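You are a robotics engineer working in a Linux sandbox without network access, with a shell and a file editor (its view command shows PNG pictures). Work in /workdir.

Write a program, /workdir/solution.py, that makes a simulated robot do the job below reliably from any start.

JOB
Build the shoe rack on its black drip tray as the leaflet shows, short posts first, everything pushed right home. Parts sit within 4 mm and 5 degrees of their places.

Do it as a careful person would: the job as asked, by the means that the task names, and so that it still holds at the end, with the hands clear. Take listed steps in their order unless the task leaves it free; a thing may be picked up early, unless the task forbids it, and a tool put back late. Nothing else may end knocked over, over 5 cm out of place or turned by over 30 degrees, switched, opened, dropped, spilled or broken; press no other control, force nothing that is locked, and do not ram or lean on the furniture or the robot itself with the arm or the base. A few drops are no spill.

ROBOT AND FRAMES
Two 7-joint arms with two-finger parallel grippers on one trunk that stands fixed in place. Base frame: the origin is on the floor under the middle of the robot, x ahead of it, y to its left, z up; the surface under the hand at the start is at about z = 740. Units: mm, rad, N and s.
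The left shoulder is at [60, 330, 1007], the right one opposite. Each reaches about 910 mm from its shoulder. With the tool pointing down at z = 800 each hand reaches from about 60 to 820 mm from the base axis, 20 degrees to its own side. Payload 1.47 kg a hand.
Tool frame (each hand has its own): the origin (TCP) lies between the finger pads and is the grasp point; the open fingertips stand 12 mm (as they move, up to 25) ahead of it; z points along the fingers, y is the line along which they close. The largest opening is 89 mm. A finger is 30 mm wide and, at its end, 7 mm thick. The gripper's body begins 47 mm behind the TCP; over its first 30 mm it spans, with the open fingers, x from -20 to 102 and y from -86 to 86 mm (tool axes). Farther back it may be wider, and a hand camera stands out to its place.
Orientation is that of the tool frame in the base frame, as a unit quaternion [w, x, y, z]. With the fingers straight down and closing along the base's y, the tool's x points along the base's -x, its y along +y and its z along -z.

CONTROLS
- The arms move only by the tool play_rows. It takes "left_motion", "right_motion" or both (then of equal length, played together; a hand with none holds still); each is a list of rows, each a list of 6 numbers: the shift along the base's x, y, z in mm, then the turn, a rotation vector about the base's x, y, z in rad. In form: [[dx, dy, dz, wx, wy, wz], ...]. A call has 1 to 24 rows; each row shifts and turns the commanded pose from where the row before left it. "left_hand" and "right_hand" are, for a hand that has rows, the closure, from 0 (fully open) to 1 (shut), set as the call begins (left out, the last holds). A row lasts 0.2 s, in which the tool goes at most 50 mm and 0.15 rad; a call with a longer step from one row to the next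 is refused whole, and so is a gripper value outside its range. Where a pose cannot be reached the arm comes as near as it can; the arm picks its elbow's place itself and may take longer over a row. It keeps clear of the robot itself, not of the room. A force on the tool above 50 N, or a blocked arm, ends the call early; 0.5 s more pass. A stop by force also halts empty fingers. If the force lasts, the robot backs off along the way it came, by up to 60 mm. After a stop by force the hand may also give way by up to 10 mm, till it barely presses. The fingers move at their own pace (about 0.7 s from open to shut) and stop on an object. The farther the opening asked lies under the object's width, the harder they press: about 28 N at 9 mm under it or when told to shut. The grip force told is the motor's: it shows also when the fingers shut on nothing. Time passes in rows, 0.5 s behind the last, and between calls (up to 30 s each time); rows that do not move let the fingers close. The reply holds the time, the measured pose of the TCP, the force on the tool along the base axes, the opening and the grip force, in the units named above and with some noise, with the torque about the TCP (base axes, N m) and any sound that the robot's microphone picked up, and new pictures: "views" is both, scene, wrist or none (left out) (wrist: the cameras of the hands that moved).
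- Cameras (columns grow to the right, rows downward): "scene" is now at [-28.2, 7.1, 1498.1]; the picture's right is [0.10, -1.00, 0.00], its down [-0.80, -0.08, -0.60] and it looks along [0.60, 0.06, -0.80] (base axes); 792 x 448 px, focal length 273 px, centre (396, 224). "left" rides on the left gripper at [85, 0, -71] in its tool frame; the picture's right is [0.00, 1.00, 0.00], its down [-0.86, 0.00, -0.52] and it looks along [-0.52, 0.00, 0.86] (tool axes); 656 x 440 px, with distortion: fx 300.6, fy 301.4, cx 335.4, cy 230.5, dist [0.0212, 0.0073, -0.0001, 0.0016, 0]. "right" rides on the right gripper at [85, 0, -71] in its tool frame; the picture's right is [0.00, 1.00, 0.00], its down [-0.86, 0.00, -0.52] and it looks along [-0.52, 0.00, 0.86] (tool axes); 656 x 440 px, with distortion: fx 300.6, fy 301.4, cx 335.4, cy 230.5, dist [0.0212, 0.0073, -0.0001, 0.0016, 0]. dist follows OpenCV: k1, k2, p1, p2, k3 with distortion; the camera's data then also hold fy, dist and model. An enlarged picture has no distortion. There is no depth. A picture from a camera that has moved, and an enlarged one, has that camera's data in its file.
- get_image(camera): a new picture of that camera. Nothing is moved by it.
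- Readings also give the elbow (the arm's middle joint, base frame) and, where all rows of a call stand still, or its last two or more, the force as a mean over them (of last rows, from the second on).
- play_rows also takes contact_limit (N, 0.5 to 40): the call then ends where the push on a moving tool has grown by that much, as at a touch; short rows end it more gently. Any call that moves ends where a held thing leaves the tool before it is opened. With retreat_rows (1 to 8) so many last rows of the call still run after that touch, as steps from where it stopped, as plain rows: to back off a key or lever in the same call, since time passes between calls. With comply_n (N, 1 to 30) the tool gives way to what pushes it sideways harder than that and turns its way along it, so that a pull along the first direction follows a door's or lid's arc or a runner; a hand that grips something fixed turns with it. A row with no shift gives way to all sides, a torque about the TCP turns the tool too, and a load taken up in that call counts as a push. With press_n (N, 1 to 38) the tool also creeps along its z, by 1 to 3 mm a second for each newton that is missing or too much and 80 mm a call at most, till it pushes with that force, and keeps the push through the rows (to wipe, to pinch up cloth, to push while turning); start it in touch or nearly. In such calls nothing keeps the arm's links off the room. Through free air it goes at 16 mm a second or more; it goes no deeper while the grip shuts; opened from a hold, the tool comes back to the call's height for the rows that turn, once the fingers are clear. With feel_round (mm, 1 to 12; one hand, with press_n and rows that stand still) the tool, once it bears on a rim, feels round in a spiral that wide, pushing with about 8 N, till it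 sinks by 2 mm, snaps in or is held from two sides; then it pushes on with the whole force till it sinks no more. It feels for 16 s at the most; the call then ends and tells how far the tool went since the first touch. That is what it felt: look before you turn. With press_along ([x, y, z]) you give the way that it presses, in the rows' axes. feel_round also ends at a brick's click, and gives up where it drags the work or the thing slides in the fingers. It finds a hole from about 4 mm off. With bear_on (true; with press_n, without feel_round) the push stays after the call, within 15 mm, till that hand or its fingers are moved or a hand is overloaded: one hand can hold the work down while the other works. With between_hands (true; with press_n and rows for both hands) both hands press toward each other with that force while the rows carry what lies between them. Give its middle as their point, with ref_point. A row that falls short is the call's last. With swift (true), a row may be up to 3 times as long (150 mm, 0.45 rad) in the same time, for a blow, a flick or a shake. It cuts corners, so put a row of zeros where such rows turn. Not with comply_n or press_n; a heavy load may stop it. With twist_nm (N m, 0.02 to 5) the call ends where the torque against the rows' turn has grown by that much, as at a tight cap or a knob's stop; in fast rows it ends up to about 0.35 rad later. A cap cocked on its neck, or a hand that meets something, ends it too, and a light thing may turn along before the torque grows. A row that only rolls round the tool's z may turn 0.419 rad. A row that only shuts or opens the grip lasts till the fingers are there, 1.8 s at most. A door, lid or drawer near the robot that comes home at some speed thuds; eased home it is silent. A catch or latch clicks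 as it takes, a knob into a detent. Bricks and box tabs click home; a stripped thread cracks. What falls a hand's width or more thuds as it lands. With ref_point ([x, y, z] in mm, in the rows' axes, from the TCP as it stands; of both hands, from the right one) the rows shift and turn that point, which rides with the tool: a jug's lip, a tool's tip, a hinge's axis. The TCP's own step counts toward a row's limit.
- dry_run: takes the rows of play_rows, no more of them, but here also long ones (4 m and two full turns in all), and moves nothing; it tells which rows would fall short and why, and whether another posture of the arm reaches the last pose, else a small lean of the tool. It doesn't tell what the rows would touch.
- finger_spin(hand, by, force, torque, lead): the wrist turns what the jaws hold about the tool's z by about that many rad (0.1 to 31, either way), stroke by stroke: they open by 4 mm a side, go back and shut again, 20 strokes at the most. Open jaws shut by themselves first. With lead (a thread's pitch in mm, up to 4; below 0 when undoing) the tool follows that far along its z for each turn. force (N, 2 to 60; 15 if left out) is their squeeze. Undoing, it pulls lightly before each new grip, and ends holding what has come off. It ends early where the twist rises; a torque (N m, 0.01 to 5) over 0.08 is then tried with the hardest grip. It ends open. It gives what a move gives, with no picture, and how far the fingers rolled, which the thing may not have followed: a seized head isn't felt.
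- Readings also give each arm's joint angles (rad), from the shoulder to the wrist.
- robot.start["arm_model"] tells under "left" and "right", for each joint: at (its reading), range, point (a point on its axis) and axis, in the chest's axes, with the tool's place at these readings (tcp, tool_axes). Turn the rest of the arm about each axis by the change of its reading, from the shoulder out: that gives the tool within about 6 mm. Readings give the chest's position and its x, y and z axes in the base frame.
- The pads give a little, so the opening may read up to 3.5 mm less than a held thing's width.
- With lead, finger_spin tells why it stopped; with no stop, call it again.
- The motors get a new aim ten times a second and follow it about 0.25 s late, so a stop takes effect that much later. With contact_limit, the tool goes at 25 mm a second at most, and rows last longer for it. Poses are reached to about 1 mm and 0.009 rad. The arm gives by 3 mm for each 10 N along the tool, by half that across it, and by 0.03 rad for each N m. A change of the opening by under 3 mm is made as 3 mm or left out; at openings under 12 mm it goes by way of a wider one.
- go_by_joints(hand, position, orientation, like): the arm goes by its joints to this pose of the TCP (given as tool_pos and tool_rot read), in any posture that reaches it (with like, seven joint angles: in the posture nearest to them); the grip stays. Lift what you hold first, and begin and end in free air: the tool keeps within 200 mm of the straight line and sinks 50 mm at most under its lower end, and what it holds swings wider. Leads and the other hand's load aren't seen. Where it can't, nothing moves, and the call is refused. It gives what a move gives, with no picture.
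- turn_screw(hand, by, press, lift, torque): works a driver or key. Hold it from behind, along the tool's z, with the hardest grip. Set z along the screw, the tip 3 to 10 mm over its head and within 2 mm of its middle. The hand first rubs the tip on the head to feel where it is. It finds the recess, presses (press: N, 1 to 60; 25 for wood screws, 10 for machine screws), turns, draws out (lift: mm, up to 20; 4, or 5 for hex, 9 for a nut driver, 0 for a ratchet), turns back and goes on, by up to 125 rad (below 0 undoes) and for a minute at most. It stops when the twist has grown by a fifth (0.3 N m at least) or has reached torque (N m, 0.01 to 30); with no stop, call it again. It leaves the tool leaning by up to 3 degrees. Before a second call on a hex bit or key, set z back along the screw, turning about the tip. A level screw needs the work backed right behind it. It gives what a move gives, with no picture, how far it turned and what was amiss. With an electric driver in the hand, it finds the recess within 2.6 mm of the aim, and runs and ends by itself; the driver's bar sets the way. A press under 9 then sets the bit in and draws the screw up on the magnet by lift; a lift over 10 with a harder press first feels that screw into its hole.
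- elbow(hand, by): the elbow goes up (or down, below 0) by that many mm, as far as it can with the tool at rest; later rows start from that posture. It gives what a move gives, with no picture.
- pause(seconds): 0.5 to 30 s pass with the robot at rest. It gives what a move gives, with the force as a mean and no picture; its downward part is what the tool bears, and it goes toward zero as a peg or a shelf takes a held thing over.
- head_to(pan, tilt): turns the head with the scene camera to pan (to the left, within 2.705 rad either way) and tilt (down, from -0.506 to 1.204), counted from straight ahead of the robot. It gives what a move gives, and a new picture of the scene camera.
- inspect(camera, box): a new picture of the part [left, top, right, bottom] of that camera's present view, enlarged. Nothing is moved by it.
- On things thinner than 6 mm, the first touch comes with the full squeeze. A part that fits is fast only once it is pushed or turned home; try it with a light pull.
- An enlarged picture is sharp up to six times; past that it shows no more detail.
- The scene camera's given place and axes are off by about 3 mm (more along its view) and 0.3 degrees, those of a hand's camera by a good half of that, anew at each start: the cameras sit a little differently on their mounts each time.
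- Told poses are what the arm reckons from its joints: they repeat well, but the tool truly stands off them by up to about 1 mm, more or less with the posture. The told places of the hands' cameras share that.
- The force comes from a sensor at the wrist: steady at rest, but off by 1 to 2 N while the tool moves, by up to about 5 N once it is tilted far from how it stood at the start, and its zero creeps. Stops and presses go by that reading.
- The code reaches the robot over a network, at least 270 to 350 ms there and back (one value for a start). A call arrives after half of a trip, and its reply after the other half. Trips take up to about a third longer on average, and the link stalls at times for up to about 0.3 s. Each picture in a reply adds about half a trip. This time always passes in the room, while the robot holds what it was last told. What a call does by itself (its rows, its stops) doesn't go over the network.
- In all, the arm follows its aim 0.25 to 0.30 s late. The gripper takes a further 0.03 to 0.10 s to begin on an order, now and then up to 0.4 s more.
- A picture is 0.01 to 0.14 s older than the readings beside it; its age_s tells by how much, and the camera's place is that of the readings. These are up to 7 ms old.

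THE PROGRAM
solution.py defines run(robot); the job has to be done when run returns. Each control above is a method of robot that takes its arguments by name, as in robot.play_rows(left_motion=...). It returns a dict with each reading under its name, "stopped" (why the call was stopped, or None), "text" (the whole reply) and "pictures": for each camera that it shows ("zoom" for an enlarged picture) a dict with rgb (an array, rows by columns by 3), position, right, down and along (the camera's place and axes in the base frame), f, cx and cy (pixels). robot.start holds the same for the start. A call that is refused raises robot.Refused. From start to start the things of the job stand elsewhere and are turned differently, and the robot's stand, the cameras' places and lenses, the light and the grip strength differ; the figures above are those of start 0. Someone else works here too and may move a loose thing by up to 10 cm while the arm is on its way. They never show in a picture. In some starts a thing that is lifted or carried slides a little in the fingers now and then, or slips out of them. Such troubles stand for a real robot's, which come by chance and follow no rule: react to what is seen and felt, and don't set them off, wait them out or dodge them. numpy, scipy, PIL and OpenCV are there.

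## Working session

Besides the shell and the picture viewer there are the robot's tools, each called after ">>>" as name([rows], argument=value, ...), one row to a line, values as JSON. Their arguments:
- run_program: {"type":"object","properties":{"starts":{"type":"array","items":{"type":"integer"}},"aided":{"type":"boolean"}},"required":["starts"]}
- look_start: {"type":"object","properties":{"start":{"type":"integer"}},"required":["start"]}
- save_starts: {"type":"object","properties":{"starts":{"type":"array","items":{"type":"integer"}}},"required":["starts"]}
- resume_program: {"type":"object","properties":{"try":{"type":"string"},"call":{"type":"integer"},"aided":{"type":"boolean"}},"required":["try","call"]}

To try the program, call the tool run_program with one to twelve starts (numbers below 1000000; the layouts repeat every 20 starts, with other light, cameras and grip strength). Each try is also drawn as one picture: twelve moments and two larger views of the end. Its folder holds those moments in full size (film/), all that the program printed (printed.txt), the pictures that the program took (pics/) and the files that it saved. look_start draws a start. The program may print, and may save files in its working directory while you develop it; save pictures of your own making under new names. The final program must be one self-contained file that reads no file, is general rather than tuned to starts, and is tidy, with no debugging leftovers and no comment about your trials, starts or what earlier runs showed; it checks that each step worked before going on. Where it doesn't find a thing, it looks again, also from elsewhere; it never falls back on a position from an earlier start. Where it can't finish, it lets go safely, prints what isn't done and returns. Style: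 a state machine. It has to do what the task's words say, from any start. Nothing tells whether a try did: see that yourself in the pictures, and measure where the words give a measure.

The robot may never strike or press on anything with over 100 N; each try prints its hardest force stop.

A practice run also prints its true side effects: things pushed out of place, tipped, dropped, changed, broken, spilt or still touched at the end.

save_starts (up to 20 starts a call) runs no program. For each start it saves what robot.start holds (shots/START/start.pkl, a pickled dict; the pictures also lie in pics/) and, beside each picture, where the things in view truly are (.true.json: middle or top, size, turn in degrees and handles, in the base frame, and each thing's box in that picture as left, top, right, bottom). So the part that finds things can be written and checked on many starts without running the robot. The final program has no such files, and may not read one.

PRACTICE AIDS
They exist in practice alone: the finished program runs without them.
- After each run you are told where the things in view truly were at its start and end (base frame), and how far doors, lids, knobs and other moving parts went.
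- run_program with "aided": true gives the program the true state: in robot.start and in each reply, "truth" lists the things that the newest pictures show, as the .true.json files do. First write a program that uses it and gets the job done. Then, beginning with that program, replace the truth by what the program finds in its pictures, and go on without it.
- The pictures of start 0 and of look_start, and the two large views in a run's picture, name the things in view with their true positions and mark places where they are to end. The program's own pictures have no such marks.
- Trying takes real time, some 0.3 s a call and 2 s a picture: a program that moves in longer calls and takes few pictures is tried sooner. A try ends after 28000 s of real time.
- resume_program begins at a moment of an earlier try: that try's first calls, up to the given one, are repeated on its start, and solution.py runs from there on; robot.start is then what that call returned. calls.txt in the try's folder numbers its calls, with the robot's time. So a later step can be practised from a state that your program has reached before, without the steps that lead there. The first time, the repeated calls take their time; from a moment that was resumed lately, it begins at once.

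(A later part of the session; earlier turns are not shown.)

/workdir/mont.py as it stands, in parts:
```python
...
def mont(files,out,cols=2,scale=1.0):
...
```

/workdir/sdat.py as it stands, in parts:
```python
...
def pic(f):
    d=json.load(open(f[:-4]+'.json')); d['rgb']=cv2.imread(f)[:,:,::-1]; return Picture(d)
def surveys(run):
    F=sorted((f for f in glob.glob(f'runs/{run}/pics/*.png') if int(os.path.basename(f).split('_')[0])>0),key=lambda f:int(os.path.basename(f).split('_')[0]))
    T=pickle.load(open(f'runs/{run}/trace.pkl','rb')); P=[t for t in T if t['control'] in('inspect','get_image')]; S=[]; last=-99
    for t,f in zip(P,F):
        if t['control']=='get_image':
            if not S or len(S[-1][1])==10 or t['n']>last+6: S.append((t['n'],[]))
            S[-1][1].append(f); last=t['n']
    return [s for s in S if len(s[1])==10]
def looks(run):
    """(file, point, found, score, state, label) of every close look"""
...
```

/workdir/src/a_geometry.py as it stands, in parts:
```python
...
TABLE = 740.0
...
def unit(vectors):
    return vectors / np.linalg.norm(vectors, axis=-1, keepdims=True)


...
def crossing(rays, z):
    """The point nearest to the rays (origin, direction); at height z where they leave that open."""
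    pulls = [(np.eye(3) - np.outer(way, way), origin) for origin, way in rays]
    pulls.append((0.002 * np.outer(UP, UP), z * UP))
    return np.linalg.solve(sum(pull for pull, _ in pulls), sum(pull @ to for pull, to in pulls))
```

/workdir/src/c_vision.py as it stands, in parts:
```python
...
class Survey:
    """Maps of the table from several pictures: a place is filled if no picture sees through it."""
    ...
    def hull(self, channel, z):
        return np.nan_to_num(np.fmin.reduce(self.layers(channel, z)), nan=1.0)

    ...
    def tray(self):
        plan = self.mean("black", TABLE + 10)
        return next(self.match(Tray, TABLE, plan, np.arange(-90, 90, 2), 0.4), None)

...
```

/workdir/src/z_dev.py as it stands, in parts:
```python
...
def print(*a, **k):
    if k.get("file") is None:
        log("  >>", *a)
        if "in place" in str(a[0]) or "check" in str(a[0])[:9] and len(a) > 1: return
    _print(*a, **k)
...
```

```bash
cd /workdir; cat mont.py; cat sdat.py; ls runs; ls runs/018_start17/pics | head -30
```

```text
import sys,cv2,numpy as np
def mont(files,out,cols=2,scale=1.0):
    ims=[cv2.imread(f) if isinstance(f,str) else f for f in files]
    H=max(i.shape[0] for i in ims);W=max(i.shape[1] for i in ims)
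    o=[]
    for f,i in zip(files,ims):
        c=np.zeros((H,W,3),np.uint8);c[:i.shape[0],:i.shape[1]]=i
        if isinstance(f,str): cv2.putText(c,f.split('/')[-1][:-4],(4,14),0,.5,(0,0,255),1)
        o.append(c)
    while len(o)%cols:o.append(np.zeros_like(o[0]))
    m=np.vstack([np.hstack(o[k:k+cols]) for k in range(0,len(o),cols)])
    if scale!=1:m=cv2.resize(m,None,fx=scale,fy=scale,interpolation=cv2.INTER_AREA if scale<1 else cv2.INTER_CUBIC)
    cv2.imwrite(out,m)
if __name__=='__main__':
    mont(sys.argv[4:],sys.argv[1],int(sys.argv[2]),float(sys.argv[3]))
# survey data sets: groups of 10 full wrist pictures from run folders, with the truth of tubes
import glob,json,pickle,re,os
exec(''.join(open(f'src/{n}.py').read() for n in('a_geometry','b_parts','c_vision')))
def pic(f):
    d=json.load(open(f[:-4]+'.json')); d['rgb']=cv2.imread(f)[:,:,::-1]; return Picture(d)
def surveys(run):
    F=sorted((f for f in glob.glob(f'runs/{run}/pics/*.png') if int(os.path.basename(f).split('_')[0])>0),key=lambda f:int(os.path.basename(f).split('_')[0]))
    T=pickle.load(open(f'runs/{run}/trace.pkl','rb')); P=[t for t in T if t['control'] in('inspect','get_image')]; S=[]; last=-99
    for t,f in zip(P,F):
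        if t['control']=='get_image':
            if not S or len(S[-1][1])==10 or t['n']>last+6: S.append((t['n'],[]))
            S[-1][1].append(f); last=t['n']
    return [s for s in S if len(s[1])==10]
def looks(run):
    """(file, point, found, score, state, label) of every close look"""
    F=sorted((f for f in glob.glob(f'runs/{run}/pics/*.png') if int(os.path.basename(f).split('_')[0])>0),key=lambda f:int(os.path.basename(f).split('_')[0]))
    T=pickle.load(open(f'runs/{run}/trace.pkl','rb')); P=[t for t in T if t['control'] in('inspect','get_image')]
    file={t['n']:(f,t) for t,f in zip(P,F)}; out=[]; label=None; yaw=None
    for l in open(f'runs/{run}/log.txt'):
        m=re.match(r'  move (.*?) (left|right) Hold.*?\) \[.*?\] (-?\d+) ',l)
        if m: label=m.group(1)
        m=re.match(r'    #(\d+) (sight|not found) (\[.*?\]).* score ([\d.]+)',l)
        if m and int(m.group(1)) in file:
            f,t=file[int(m.group(1))]; out.append(dict(file=f,point=np.array(eval(m.group(3))),found=m.group(2)=='sight',score=float(m.group(4)),state=t['state'],label=label,truth=t['truth'],run=run))
    return out
def tube_looks(runs):
    D=[]
    for r in runs:
        L=looks(r); tubes=[]
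        for t in pickle.load(open(f'runs/{r}/trace.pkl','rb')):
            tubes=[x for x in t['truth'] or [] if 'tube' in x['name'] and x['centre'][2]<770]
            if tubes: break
        t=max(tubes,key=lambda t:t['centre'][1]); c=np.array(t['centre'],float)
        for e in L:
            if e['point'][2]==760:
                a=yawed(e['point']-c,-t['yaw']); e['yaw']=t['yaw']+(180 if a[0]<0 else 0); e['along']=abs(a[0]); D.append(e)
    return D
002_start0
003_start0
004_start0
005_start0
006_start0
007_start0
008_start100
008_start120
008_start140
008_start160
008_start20
008_start40
008_start60
008_start80
009_start1
009_start10
009_start17
009_start5
010_start17
011_start1
011_start10
011_start19
011_start2
011_start5
011_start7
012_start1
013_start1
014_start1
015_start1
016_start10
016_start12
016_start13
016_start18
016_start3
016_start4
016_start5
016_start7
017_start10
017_start11
017_start12
017_start14
017_start6
017_start7
017_start8
017_start9
018_start0
018_start11
018_start12
018_start15
018_start16
018_start17
018_start2
018_start9
000_left.json
000_left.png
000_right.json
000_right.png
000_scene.json
000_scene.png
005_left.json
005_left.png
007_left.json
007_left.png
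010_left.json
010_left.png
012_left.json
012_left.png
015_left.json
015_left.png
017_left.json
017_left.png
021_right.json
021_right.png
023_right.json
023_right.png
026_right.json
026_right.png
029_right.json
029_right.png
038_zoom.json
038_zoom.png
040_zoom.json
040_zoom.png
```

```bash
cd /workdir; python3 - <<'E'
import cv2,numpy as np
from mont import mont
ims=[]
for s in range(20):
    i=cv2.imread(f'shots/{s}/pics/000_scene.png')[20:300,150:660].copy()
    cv2.putText(i,str(s),(4,20),0,.7,(0,0,255),2); ims.append(i)
mont(ims[:12],'tmp/a.png',3,1.0); mont(ims[12:],'tmp/b.png',3,1.0)
mont([f'runs/018_start17/pics/{n}' for n in ('005_left.png','007_left.png','010_left.png','012_left.png','015_left.png','017_left.png','021_right.png','023_right.png','026_right.png','029_right.png')],'tmp/c.png',3,0.75)
E
```

```text
(no output)
```

View /workdir/tmp/a.png

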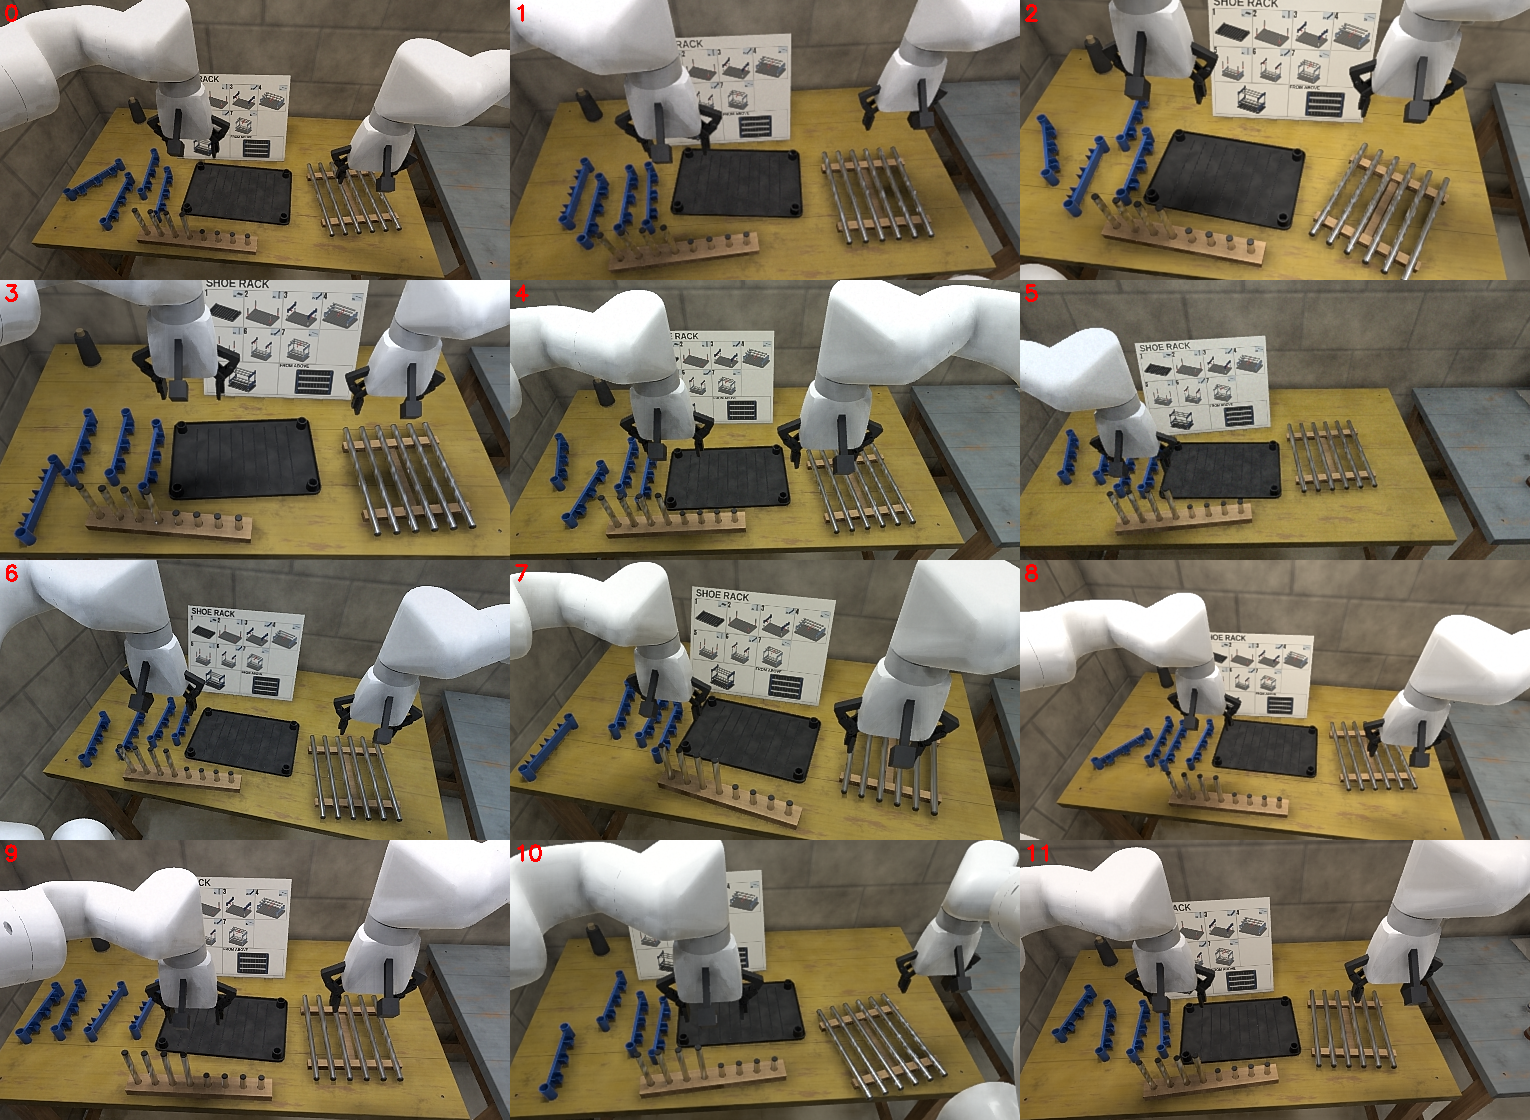

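View /workdir/tmp/b.png

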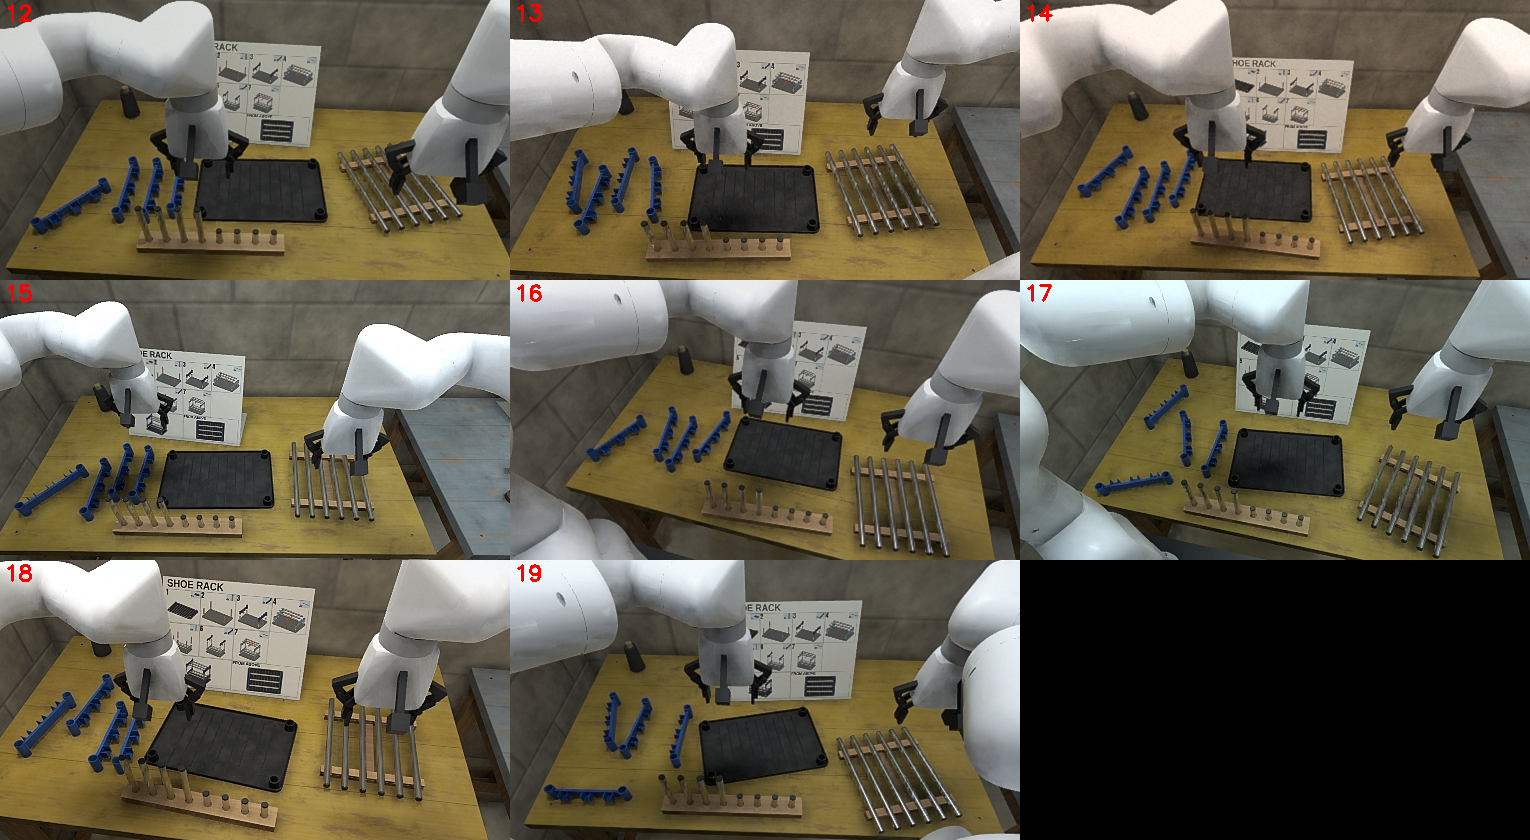

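View /workdir/tmp/c.png

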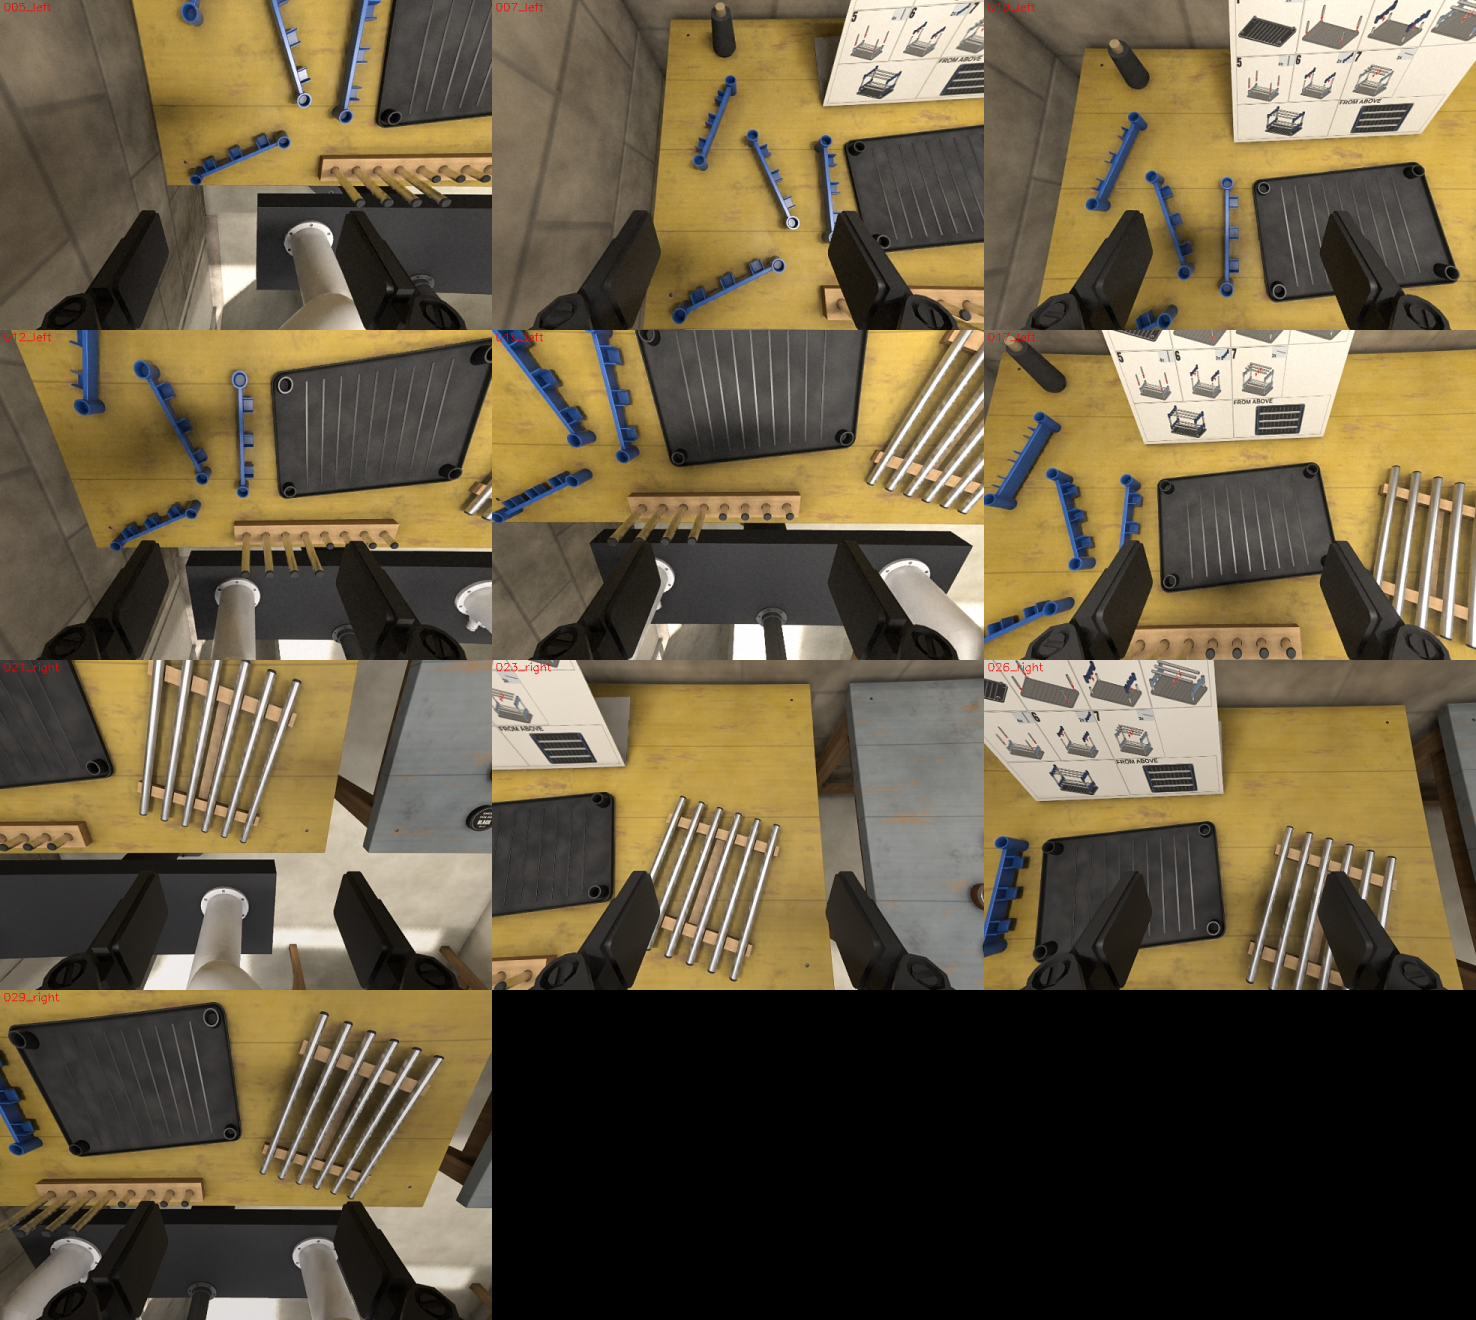

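```bash
cd /workdir; python3 - <<'E'
import cv2,numpy as np
from mont import mont
def crop(f,box,s):
    i=cv2.imread(f); x0,y0,x1,y1=box; c=cv2.resize(i[y0:y1,x0:x1],None,fx=s,fy=s,interpolation=cv2.INTER_CUBIC)
    for x in range((x0+19)//20*20,x1,20): cv2.line(c,(int((x-x0+.5)*s),0),(int((x-x0+.5)*s),8),(0,0,255),1); cv2.putText(c,str(x),(int((x-x0)*s)-10,20),0,.35,(0,0,255),1)
    for y in range((y0+19)//20*20,y1,20): cv2.line(c,(0,int((y-y0+.5)*s)),(8,int((y-y0+.5)*s)),(0,0,255),1); cv2.putText(c,str(y),(10,int((y-y0)*s)+4),0,.35,(0,0,255),1)
    return c
mont([crop('shots/6/pics/000_scene.png',(320,50,480,180),4),crop('shots/7/pics/000_scene.png',(320,35,490,175),4),crop('runs/018_start17/pics/023_right.png',(0,0,200,160),3.3),crop('runs/018_start17/pics/007_left.png',(270,0,470,160),3.3)],'tmp/a.png',2,1)
E
```

```text
(no output)
```

View /workdir/tmp/a.png

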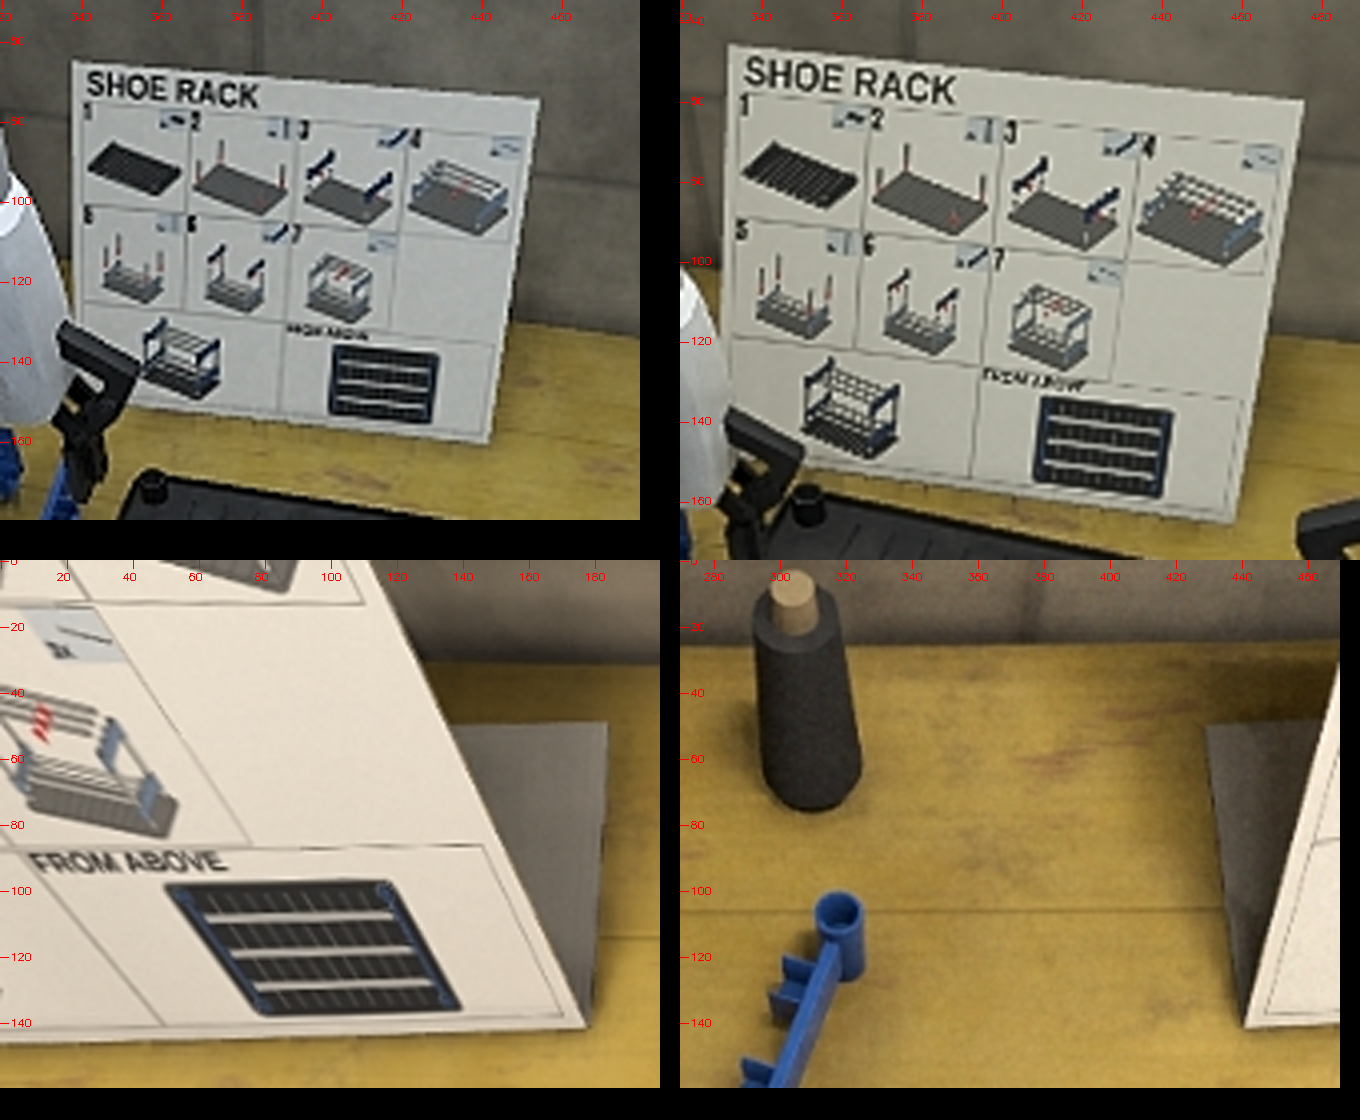

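```bash
cd /workdir; cat > t_leaf.py <<'E'
from sdat import *
from mont import mont
def ray(p,uv):
    q=cv2.undistortPoints(np.array([[uv]],float),np.array([[p.focal[0],0,p.centre[0]-.5],[0,p.focal[1],p.centre[1]-.5],[0,0,1]]),np.array(p.distortion,float))[0,0]
    return np.r_[q,1]@p.axes
def ground(p,uv,z=742):
    r=ray(p,uv); return p.eye+r*(z-p.eye[2])/r[2]
if __name__=='__main__':
    a=pic('runs/018_start17/pics/023_right.png'); b=pic('runs/018_start17/pics/007_left.png')
    print('right corner',ground(a,(178,141)),'back',ground(a,(184,49)),'left corner',ground(b,(441.5,141)),'back',ground(b,(429,50)),'cone near',ground(b,(309,75)),ground(b,(294,62)),ground(b,(324,62)))
    c=pic('runs/018_start17/pics/010_left.png')
    print('cone top',crossing([(b.eye,unit(ray(b,(304,8.5)))),(c.eye,unit(ray(c,(176,59))))],850))
    for s,(tl,tr,br) in {6:((337.5,64.5),(454,74.5),(441.5,160)),7:((331.5,45.5),(475,59.5),(457.5,165))}.items():
        p=pic(f'shots/{s}/pics/000_scene.png'); B=ground(p,br)
        for z in (980,1000,1020,1040,1060):
            L,R=ground(p,tl,z),ground(p,tr,z); u=unit(L-R); print(s,z,'width',np.linalg.norm(L-R).round(0),'side off',((R-B)@u).round(0),'back',np.cross(u,R-B)[2].round(0))
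E
python3 t_leaf.py; cat > t_map.py <<'E'
from sdat import *
from mont import mont
import sys
runs={}
for r in sorted(os.listdir('runs')):
    if int(r[:3])>=16: runs[int(r.split('start')[1])%20]=r
ims=[]
for k,r in sorted(runs.items()):
    S=Survey([pic(f) for f in surveys(r)[0][1]])
    h=S.hull('grey',TABLE+4); im=(np.dstack([h,h,h*S.table])*255).astype(np.uint8)[::-1,::-1][:,50:700].copy()
    cv2.putText(im,r,(4,400),0,.8,(0,0,255),2); ims.append(im)
mont(ims,'tmp/a.png',4,.6)
E
python3 t_map.py
```

```text
right corner [ 704.972674  -123.7791505  742.       ] back [ 894.81481532 -115.95455876  742.        ] left corner [684.53362878 291.70516621 742.        ] back [873.80165505 301.60470655 742.        ] cone near [821.3310085  529.59756183 742.        ] [849.60016537 558.53574495 742.        ] [849.44943277 501.58770979 742.        ]
cone top [850.99387215 528.62747335 845.80393372]
6 980 width 441.0 side off 1.0 back -193.0
6 1000 width 424.0 side off 2.0 back -152.0
6 1020 width 407.0 side off 3.0 back -111.0
6 1040 width 390.0 side off 5.0 back -70.0
6 1060 width 373.0 side off 6.0 back -29.0
7 980 width 444.0 side off -1.0 back -201.0
7 1000 width 427.0 side off 0.0 back -160.0
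7 1020 width 410.0 side off 1.0 back -119.0
7 1040 width 393.0 side off 2.0 back -78.0
7 1060 width 376.0 side off 3.0 back -37.0
```

View /workdir/tmp/a.png

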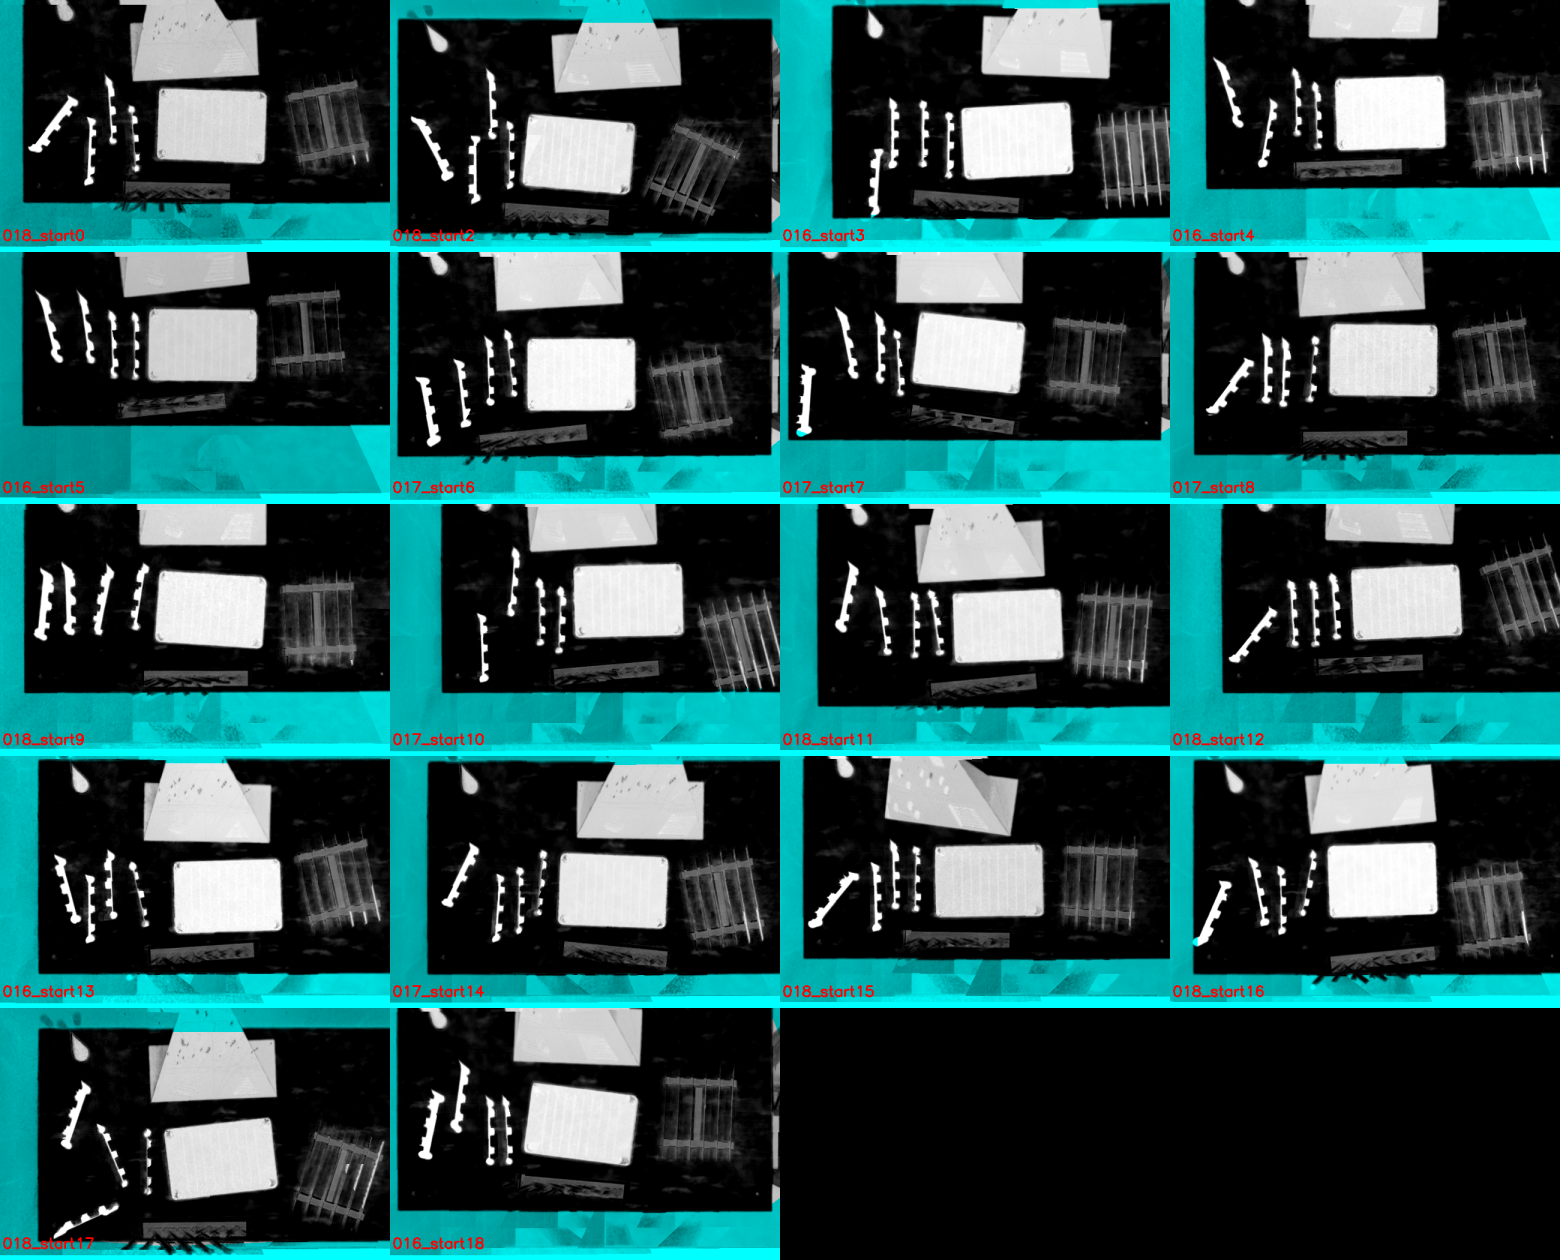

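```bash
cd /workdir
cat ksim.py kall.sh
```

```text
# kinematic stand-in for the robot: joint limits, wall and forearm clearance over whole builds
import sys,time,os,traceback
V=os.environ.get('V')
exec(open('t_plan.py').read().split("if __name__")[0])
from kin import Arm
class Fake:
    Refused=type('Refused',(Exception,),{})
    def __init__(s,start):
        s.start=start; s.arm={n:Arm(start,n) for n in('left','right')}; s.q={n:np.array(start[n+'_joint angles']) for n in s.arm}; s.gap={n:89 for n in s.arm}
        s.stat=dict(wall=1e9,lim=1e9,j6=9,short=[],fore=1e9,rows=0,up=0); s.B=None
    def read(s,n,stopped=None):
        x,R,P,_=s.arm[n].fk(s.q[n]); a,b,c,w=Rotation.from_matrix(R).as_quat()
        return {n+'_tool_pos':x.tolist(),n+'_tool_rot':[w,a,b,c],n+'_finger_gap':s.gap[n],n+'_joint angles':s.q[n].tolist(),n+'_elbow':P[3].tolist(),'stopped':stopped}
    def play_rows(s,**k):
        n='left' if 'left_motion' in k else 'right'; a=s.arm[n]; x,R,_,_=a.fk(s.q[n]); S=s.B.solids()[1:]
        if n+'_hand' in k:
            s.gap[n]=89*(1-k[n+'_hand']) or s.B.move.part.width
        for r in k[n+'_motion']:
            x=x+r[:3]; R=Rotation.from_rotvec(r[3:]).as_matrix()@R; s.stat['rows']+=1
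            if not np.any(r): continue
            q0=s.q[n]; s.q[n],e=a.ik(s.q[n],x,R); q=s.q[n]; F=a.forearm(q); st=s.stat
            lim=np.minimum(q-a.rng[:,0],a.rng[:,1]-q); lim[3]=9
            if lim.min()<st['lim']: st['lim']=lim.min(); st['limat']=(n[0],int(lim.argmin())+1,len(s.B.built))
            w=s.B.map.left_edge+100-max(p[1] for p in F)
            if w<st['wall']: st['wall']=w; st['wallat']=int(np.argmax([p[1] for p in F]))
            st['j6']=min(st['j6'],q[5]); st['dq']=max(st.get('dq',0),np.abs(q-q0).max())
            c=clearance(np.c_[np.linspace(F[1],F[2],8),np.full(8,50)],S); st['fore']=min(st['fore'],c)
            if V and (c<15 or lim.min()<0.1): _print('  ',n,len(s.B.built),[f.name for f in traceback.extract_stack()][3:-2],'c',round(c),q.round(1),s.B.hands[n=='right'].pose.round())
        e=np.linalg.norm(a.fk(s.q[n])[0]-x); ang=Rotation.from_matrix(a.fk(s.q[n])[1]@R.T).magnitude()
        if e>3 or ang>0.02: s.stat['short'].append((n[0],len(s.B.built),round(e),round(ang,2),np.round(s.q[n],1).tolist()))
        return s.read(n)
    def elbow(s,hand,by):
        a=s.arm[hand]; q=s.q[hand]; x,R,P,A=a.fk(q); z0=P[3,2]; s.stat['el']=s.stat.get('el',0)+1
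        for _ in range(200):
            x_,R_,P,A=a.fk(q); n=np.linalg.svd(np.vstack([np.cross(A,x_-P).T/300,A.T]))[2][-1]
            dz=a.fk(q+0.01*n)[2][3,2]-P[3,2]
            if dz*by<0: n=-n
            if abs(dz)<0.03 or abs(P[3,2]-z0)>=abs(by): break
            q,_=a.ik(q+0.02*n,x,R)
        s.q[hand]=q; return s.read(hand)
    def go_by_joints(s,hand,position,orientation,like):
        w,a,b,c=orientation; old=s.q[hand]; s.q[hand],e=s.arm[hand].ik(like,np.array(position),Rotation.from_quat([a,b,c,w]).as_matrix(),200)
        s.stat['up']=max(s.stat['up'],np.abs(old-s.q[hand]).max() if s.B.built else 0); s.homeq=s.q[hand]; return s.read(hand)
def fake_sight(self,mark,work,solids,slant=(0,0),leeway=True):
    self.travel(self.viewpoint(mark.point,work,solids,slant,leeway),solids)
    return self.pose[:3]+attitude(self.pose)@self.mount,mark.point
Hand.sight=fake_sight
_print=print
MSG=[]
def print(*a,**k):
    if 'in place' not in str(a[0]) and 'check' not in str(a[0]) and 'built' not in str(a[0]): MSG.append(str(a[0]))
def sim(k):
    B=setup(k); r=Fake(B.hands[0].robot.start); r.B=B; MSG.clear()
    for h in B.hands: h.robot=r; h.reading.update(r.read(h.name))
    for h in B.hands: h.go_home()
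    for h in B.hands:
        for x,y,*tilts in B.STATIONS[h.name]:
            for t in tilts: h.glide([[x,h.side*y,h.home[2],0,t,0]])
        h.glide([h.home])
    B.calibrate()
    B.MOST_TROUBLES=4; B.survey=lambda: State.PLAN
    B.run(State.CALIBRATE if False else State.PLAN); st=r.stat
    _print(k,'wall %.0f(%d) lim %.2f%s j6 %.2f fore %.0f reset %.1f el %d dq %.2f rows %d'%(st['wall'],st['wallat'],st['lim'],st['limat'],st['j6'],st['fore'],st['up'],st.get('el',0),st['dq'],st['rows']),str(st['short'][:1])[:80],*[m[:50] for m in MSG[:2]],flush=True)
    return r
if __name__=='__main__':
    if sys.argv[1]!='-': exec(sys.argv[1])
    for k in map(int,sys.argv[2:]): r=sim(k)
    _print('home',r.homeq.round(2),r.arm['left'].forearm(r.q['left'])[0].round())
#!/bin/bash
export OMP_NUM_THREADS=1
python3 ksim.py "$1" 0 1 2 3 4 5 6 7 8 9 > tmp/k1.txt 2>&1 & python3 ksim.py "$1" 10 11 12 13 14 15 16 17 18 19 > tmp/k2.txt 2>&1; wait
cat tmp/k1.txt tmp/k2.txt | grep -v home | cut -c1-200
```

```bash
cd /workdir; grep -n -B8 -A3 "TROUBLE" runs/018_start16/log.txt | cut -c1-200 | head -50; python3 - <<'E'
from sdat import *
from mont import mont
L=[e for e in looks('018_start16') if abs(e['point'][0]-690)<6 and abs(e['point'][1]+65)<6 and e['point'][2]==814]
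print([(e['file'][-12:],e['found'],e['score'],e['state']) for e in L])
mont([e['file'] for e in L],'tmp/a.png',3,.7)
E
```

```text
126-    #187 sight [613.8, 430.7, 784.0] off [-0.2, 2.7] slant [0.03, -0.04] h 136 score 0.76 tilt 30 pic 49
127-    #189 sight [417.9, 427.4, 784.0] off [-0.1, -0.6] slant [0.1, -0.02] h 133 score 0.77 tilt -0 pic 50
128-    #193 play_rows {'contact_limit': 6} -> z 774.4 xy [515.3, 420.4] F [0.1, 0.4, -0.5] T [-0.05, 0.03, 0.0] gap 32.4 stop=None rows 6
129-  part was [515.9, 429.0, 762.0] 181.0 gap 26.0
130-[365s #195] aim
131-    #199 sight [493.6, -71.5, 814.0] off [-0.3, -0.1] slant [0.2, -0.27] h 131 score 0.84 tilt 15 pic 51
132-    #201 not found [689.8, -64.6, 814.0] score 0.43
133-    #203 not found [689.8, -64.6, 814.0] score 0.38
134:  TROUBLE nothing is to be seen where expected at [690. -65. 814.]
135-  >> aim: nothing is to be seen where expected at [690. -65. 814.]
136-[378s #203] put_back
137-  set_down at [516.0, 420.0, 774.5, 361.0, 0.0, 0.0] shift [-58.6, 499.4] yaw 179.0 pinch 0.0
--
169-    #260 sight [614.5, 429.2, 784.0] off [0.5, 3.2] slant [0.03, -0.06] h 136 score 0.76 tilt 30 pic 72
170-    #262 sight [418.1, 426.2, 784.0] off [0.1, 0.2] slant [0.01, -0.04] h 159 score 0.77 tilt 30 pic 73
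171-    #266 play_rows {'contact_limit': 6} -> z 777.2 xy [517.7, 418.5] F [0.2, 0.0, -0.8] T [0.02, 0.07, 0.0] gap 32.9 stop=None rows 6
172-  part was [516.3, 427.7, 762.0] 180.9 gap 26.0
173-[496s #268] aim
174-    #272 sight [494.0, -71.5, 814.0] off [0.1, -0.0] slant [0.1, -0.42] h 146 score 0.84 tilt 15 pic 74
175-    #274 not found [689.8, -64.6, 814.0] score 0.41
176-    #276 not found [689.8, -64.6, 814.0] score 0.43
177:  TROUBLE nothing is to be seen where expected at [690. -65. 814.]
178-  >> aim: nothing is to be seen where expected at [690. -65. 814.]
179-[510s #276] put_back
180-  set_down at [518.1, 418.7, 777.3, 360.9, -12.0, 0.0] shift [-58.2, 498.1] yaw 178.9 pinch 0.0
--
420-  >>    check [ 0.3 -1.2 -1.9]
421-  >> near left long post: in place
422-  truth ('long post', [-0.0, 0.1, 0.0], -97.0, {'tilt': 1})
423-[1108s #618] plan
424-  move upper right rail left Hold(flip=180, tilt=0, offset=60) [518.0, 424.0, 762.0] 183 Spin(turn=0, roll=0) -> [593.0, -68.2, 970.0] Spin(turn=0, roll=0) 4.4
425-[1108s #618] fetch
426-    #622 not found [615.9, 429.1, 784.0] score 0.05
427-    #624 not found [615.9, 429.1, 784.0] score 0.04
428:  TROUBLE nothing is to be seen where expected at [616. 429. 784.]
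429-  >> fetch: nothing is to be seen where expected at [616. 429. 784.]
430-[1121s #624] survey
431-  tray [587.0, 91.7, 740.0] 2.1577626983977694 holder [334.0, 88.0, 740.0] -84.0 edge 721.0
[('132_zoom.png', True, 0.71, 'check'), ('134_zoom.png', True, 0.89, 'check'), ('239_zoom.png', False, 0.43, 'aim'), ('241_zoom.png', False, 0.38, 'aim'), ('317_zoom.png', False, 0.41, 'aim'), ('319_zoom.png', False, 0.43, 'aim'), ('394_zoom.png', True, 0.87, 'aim')]
```

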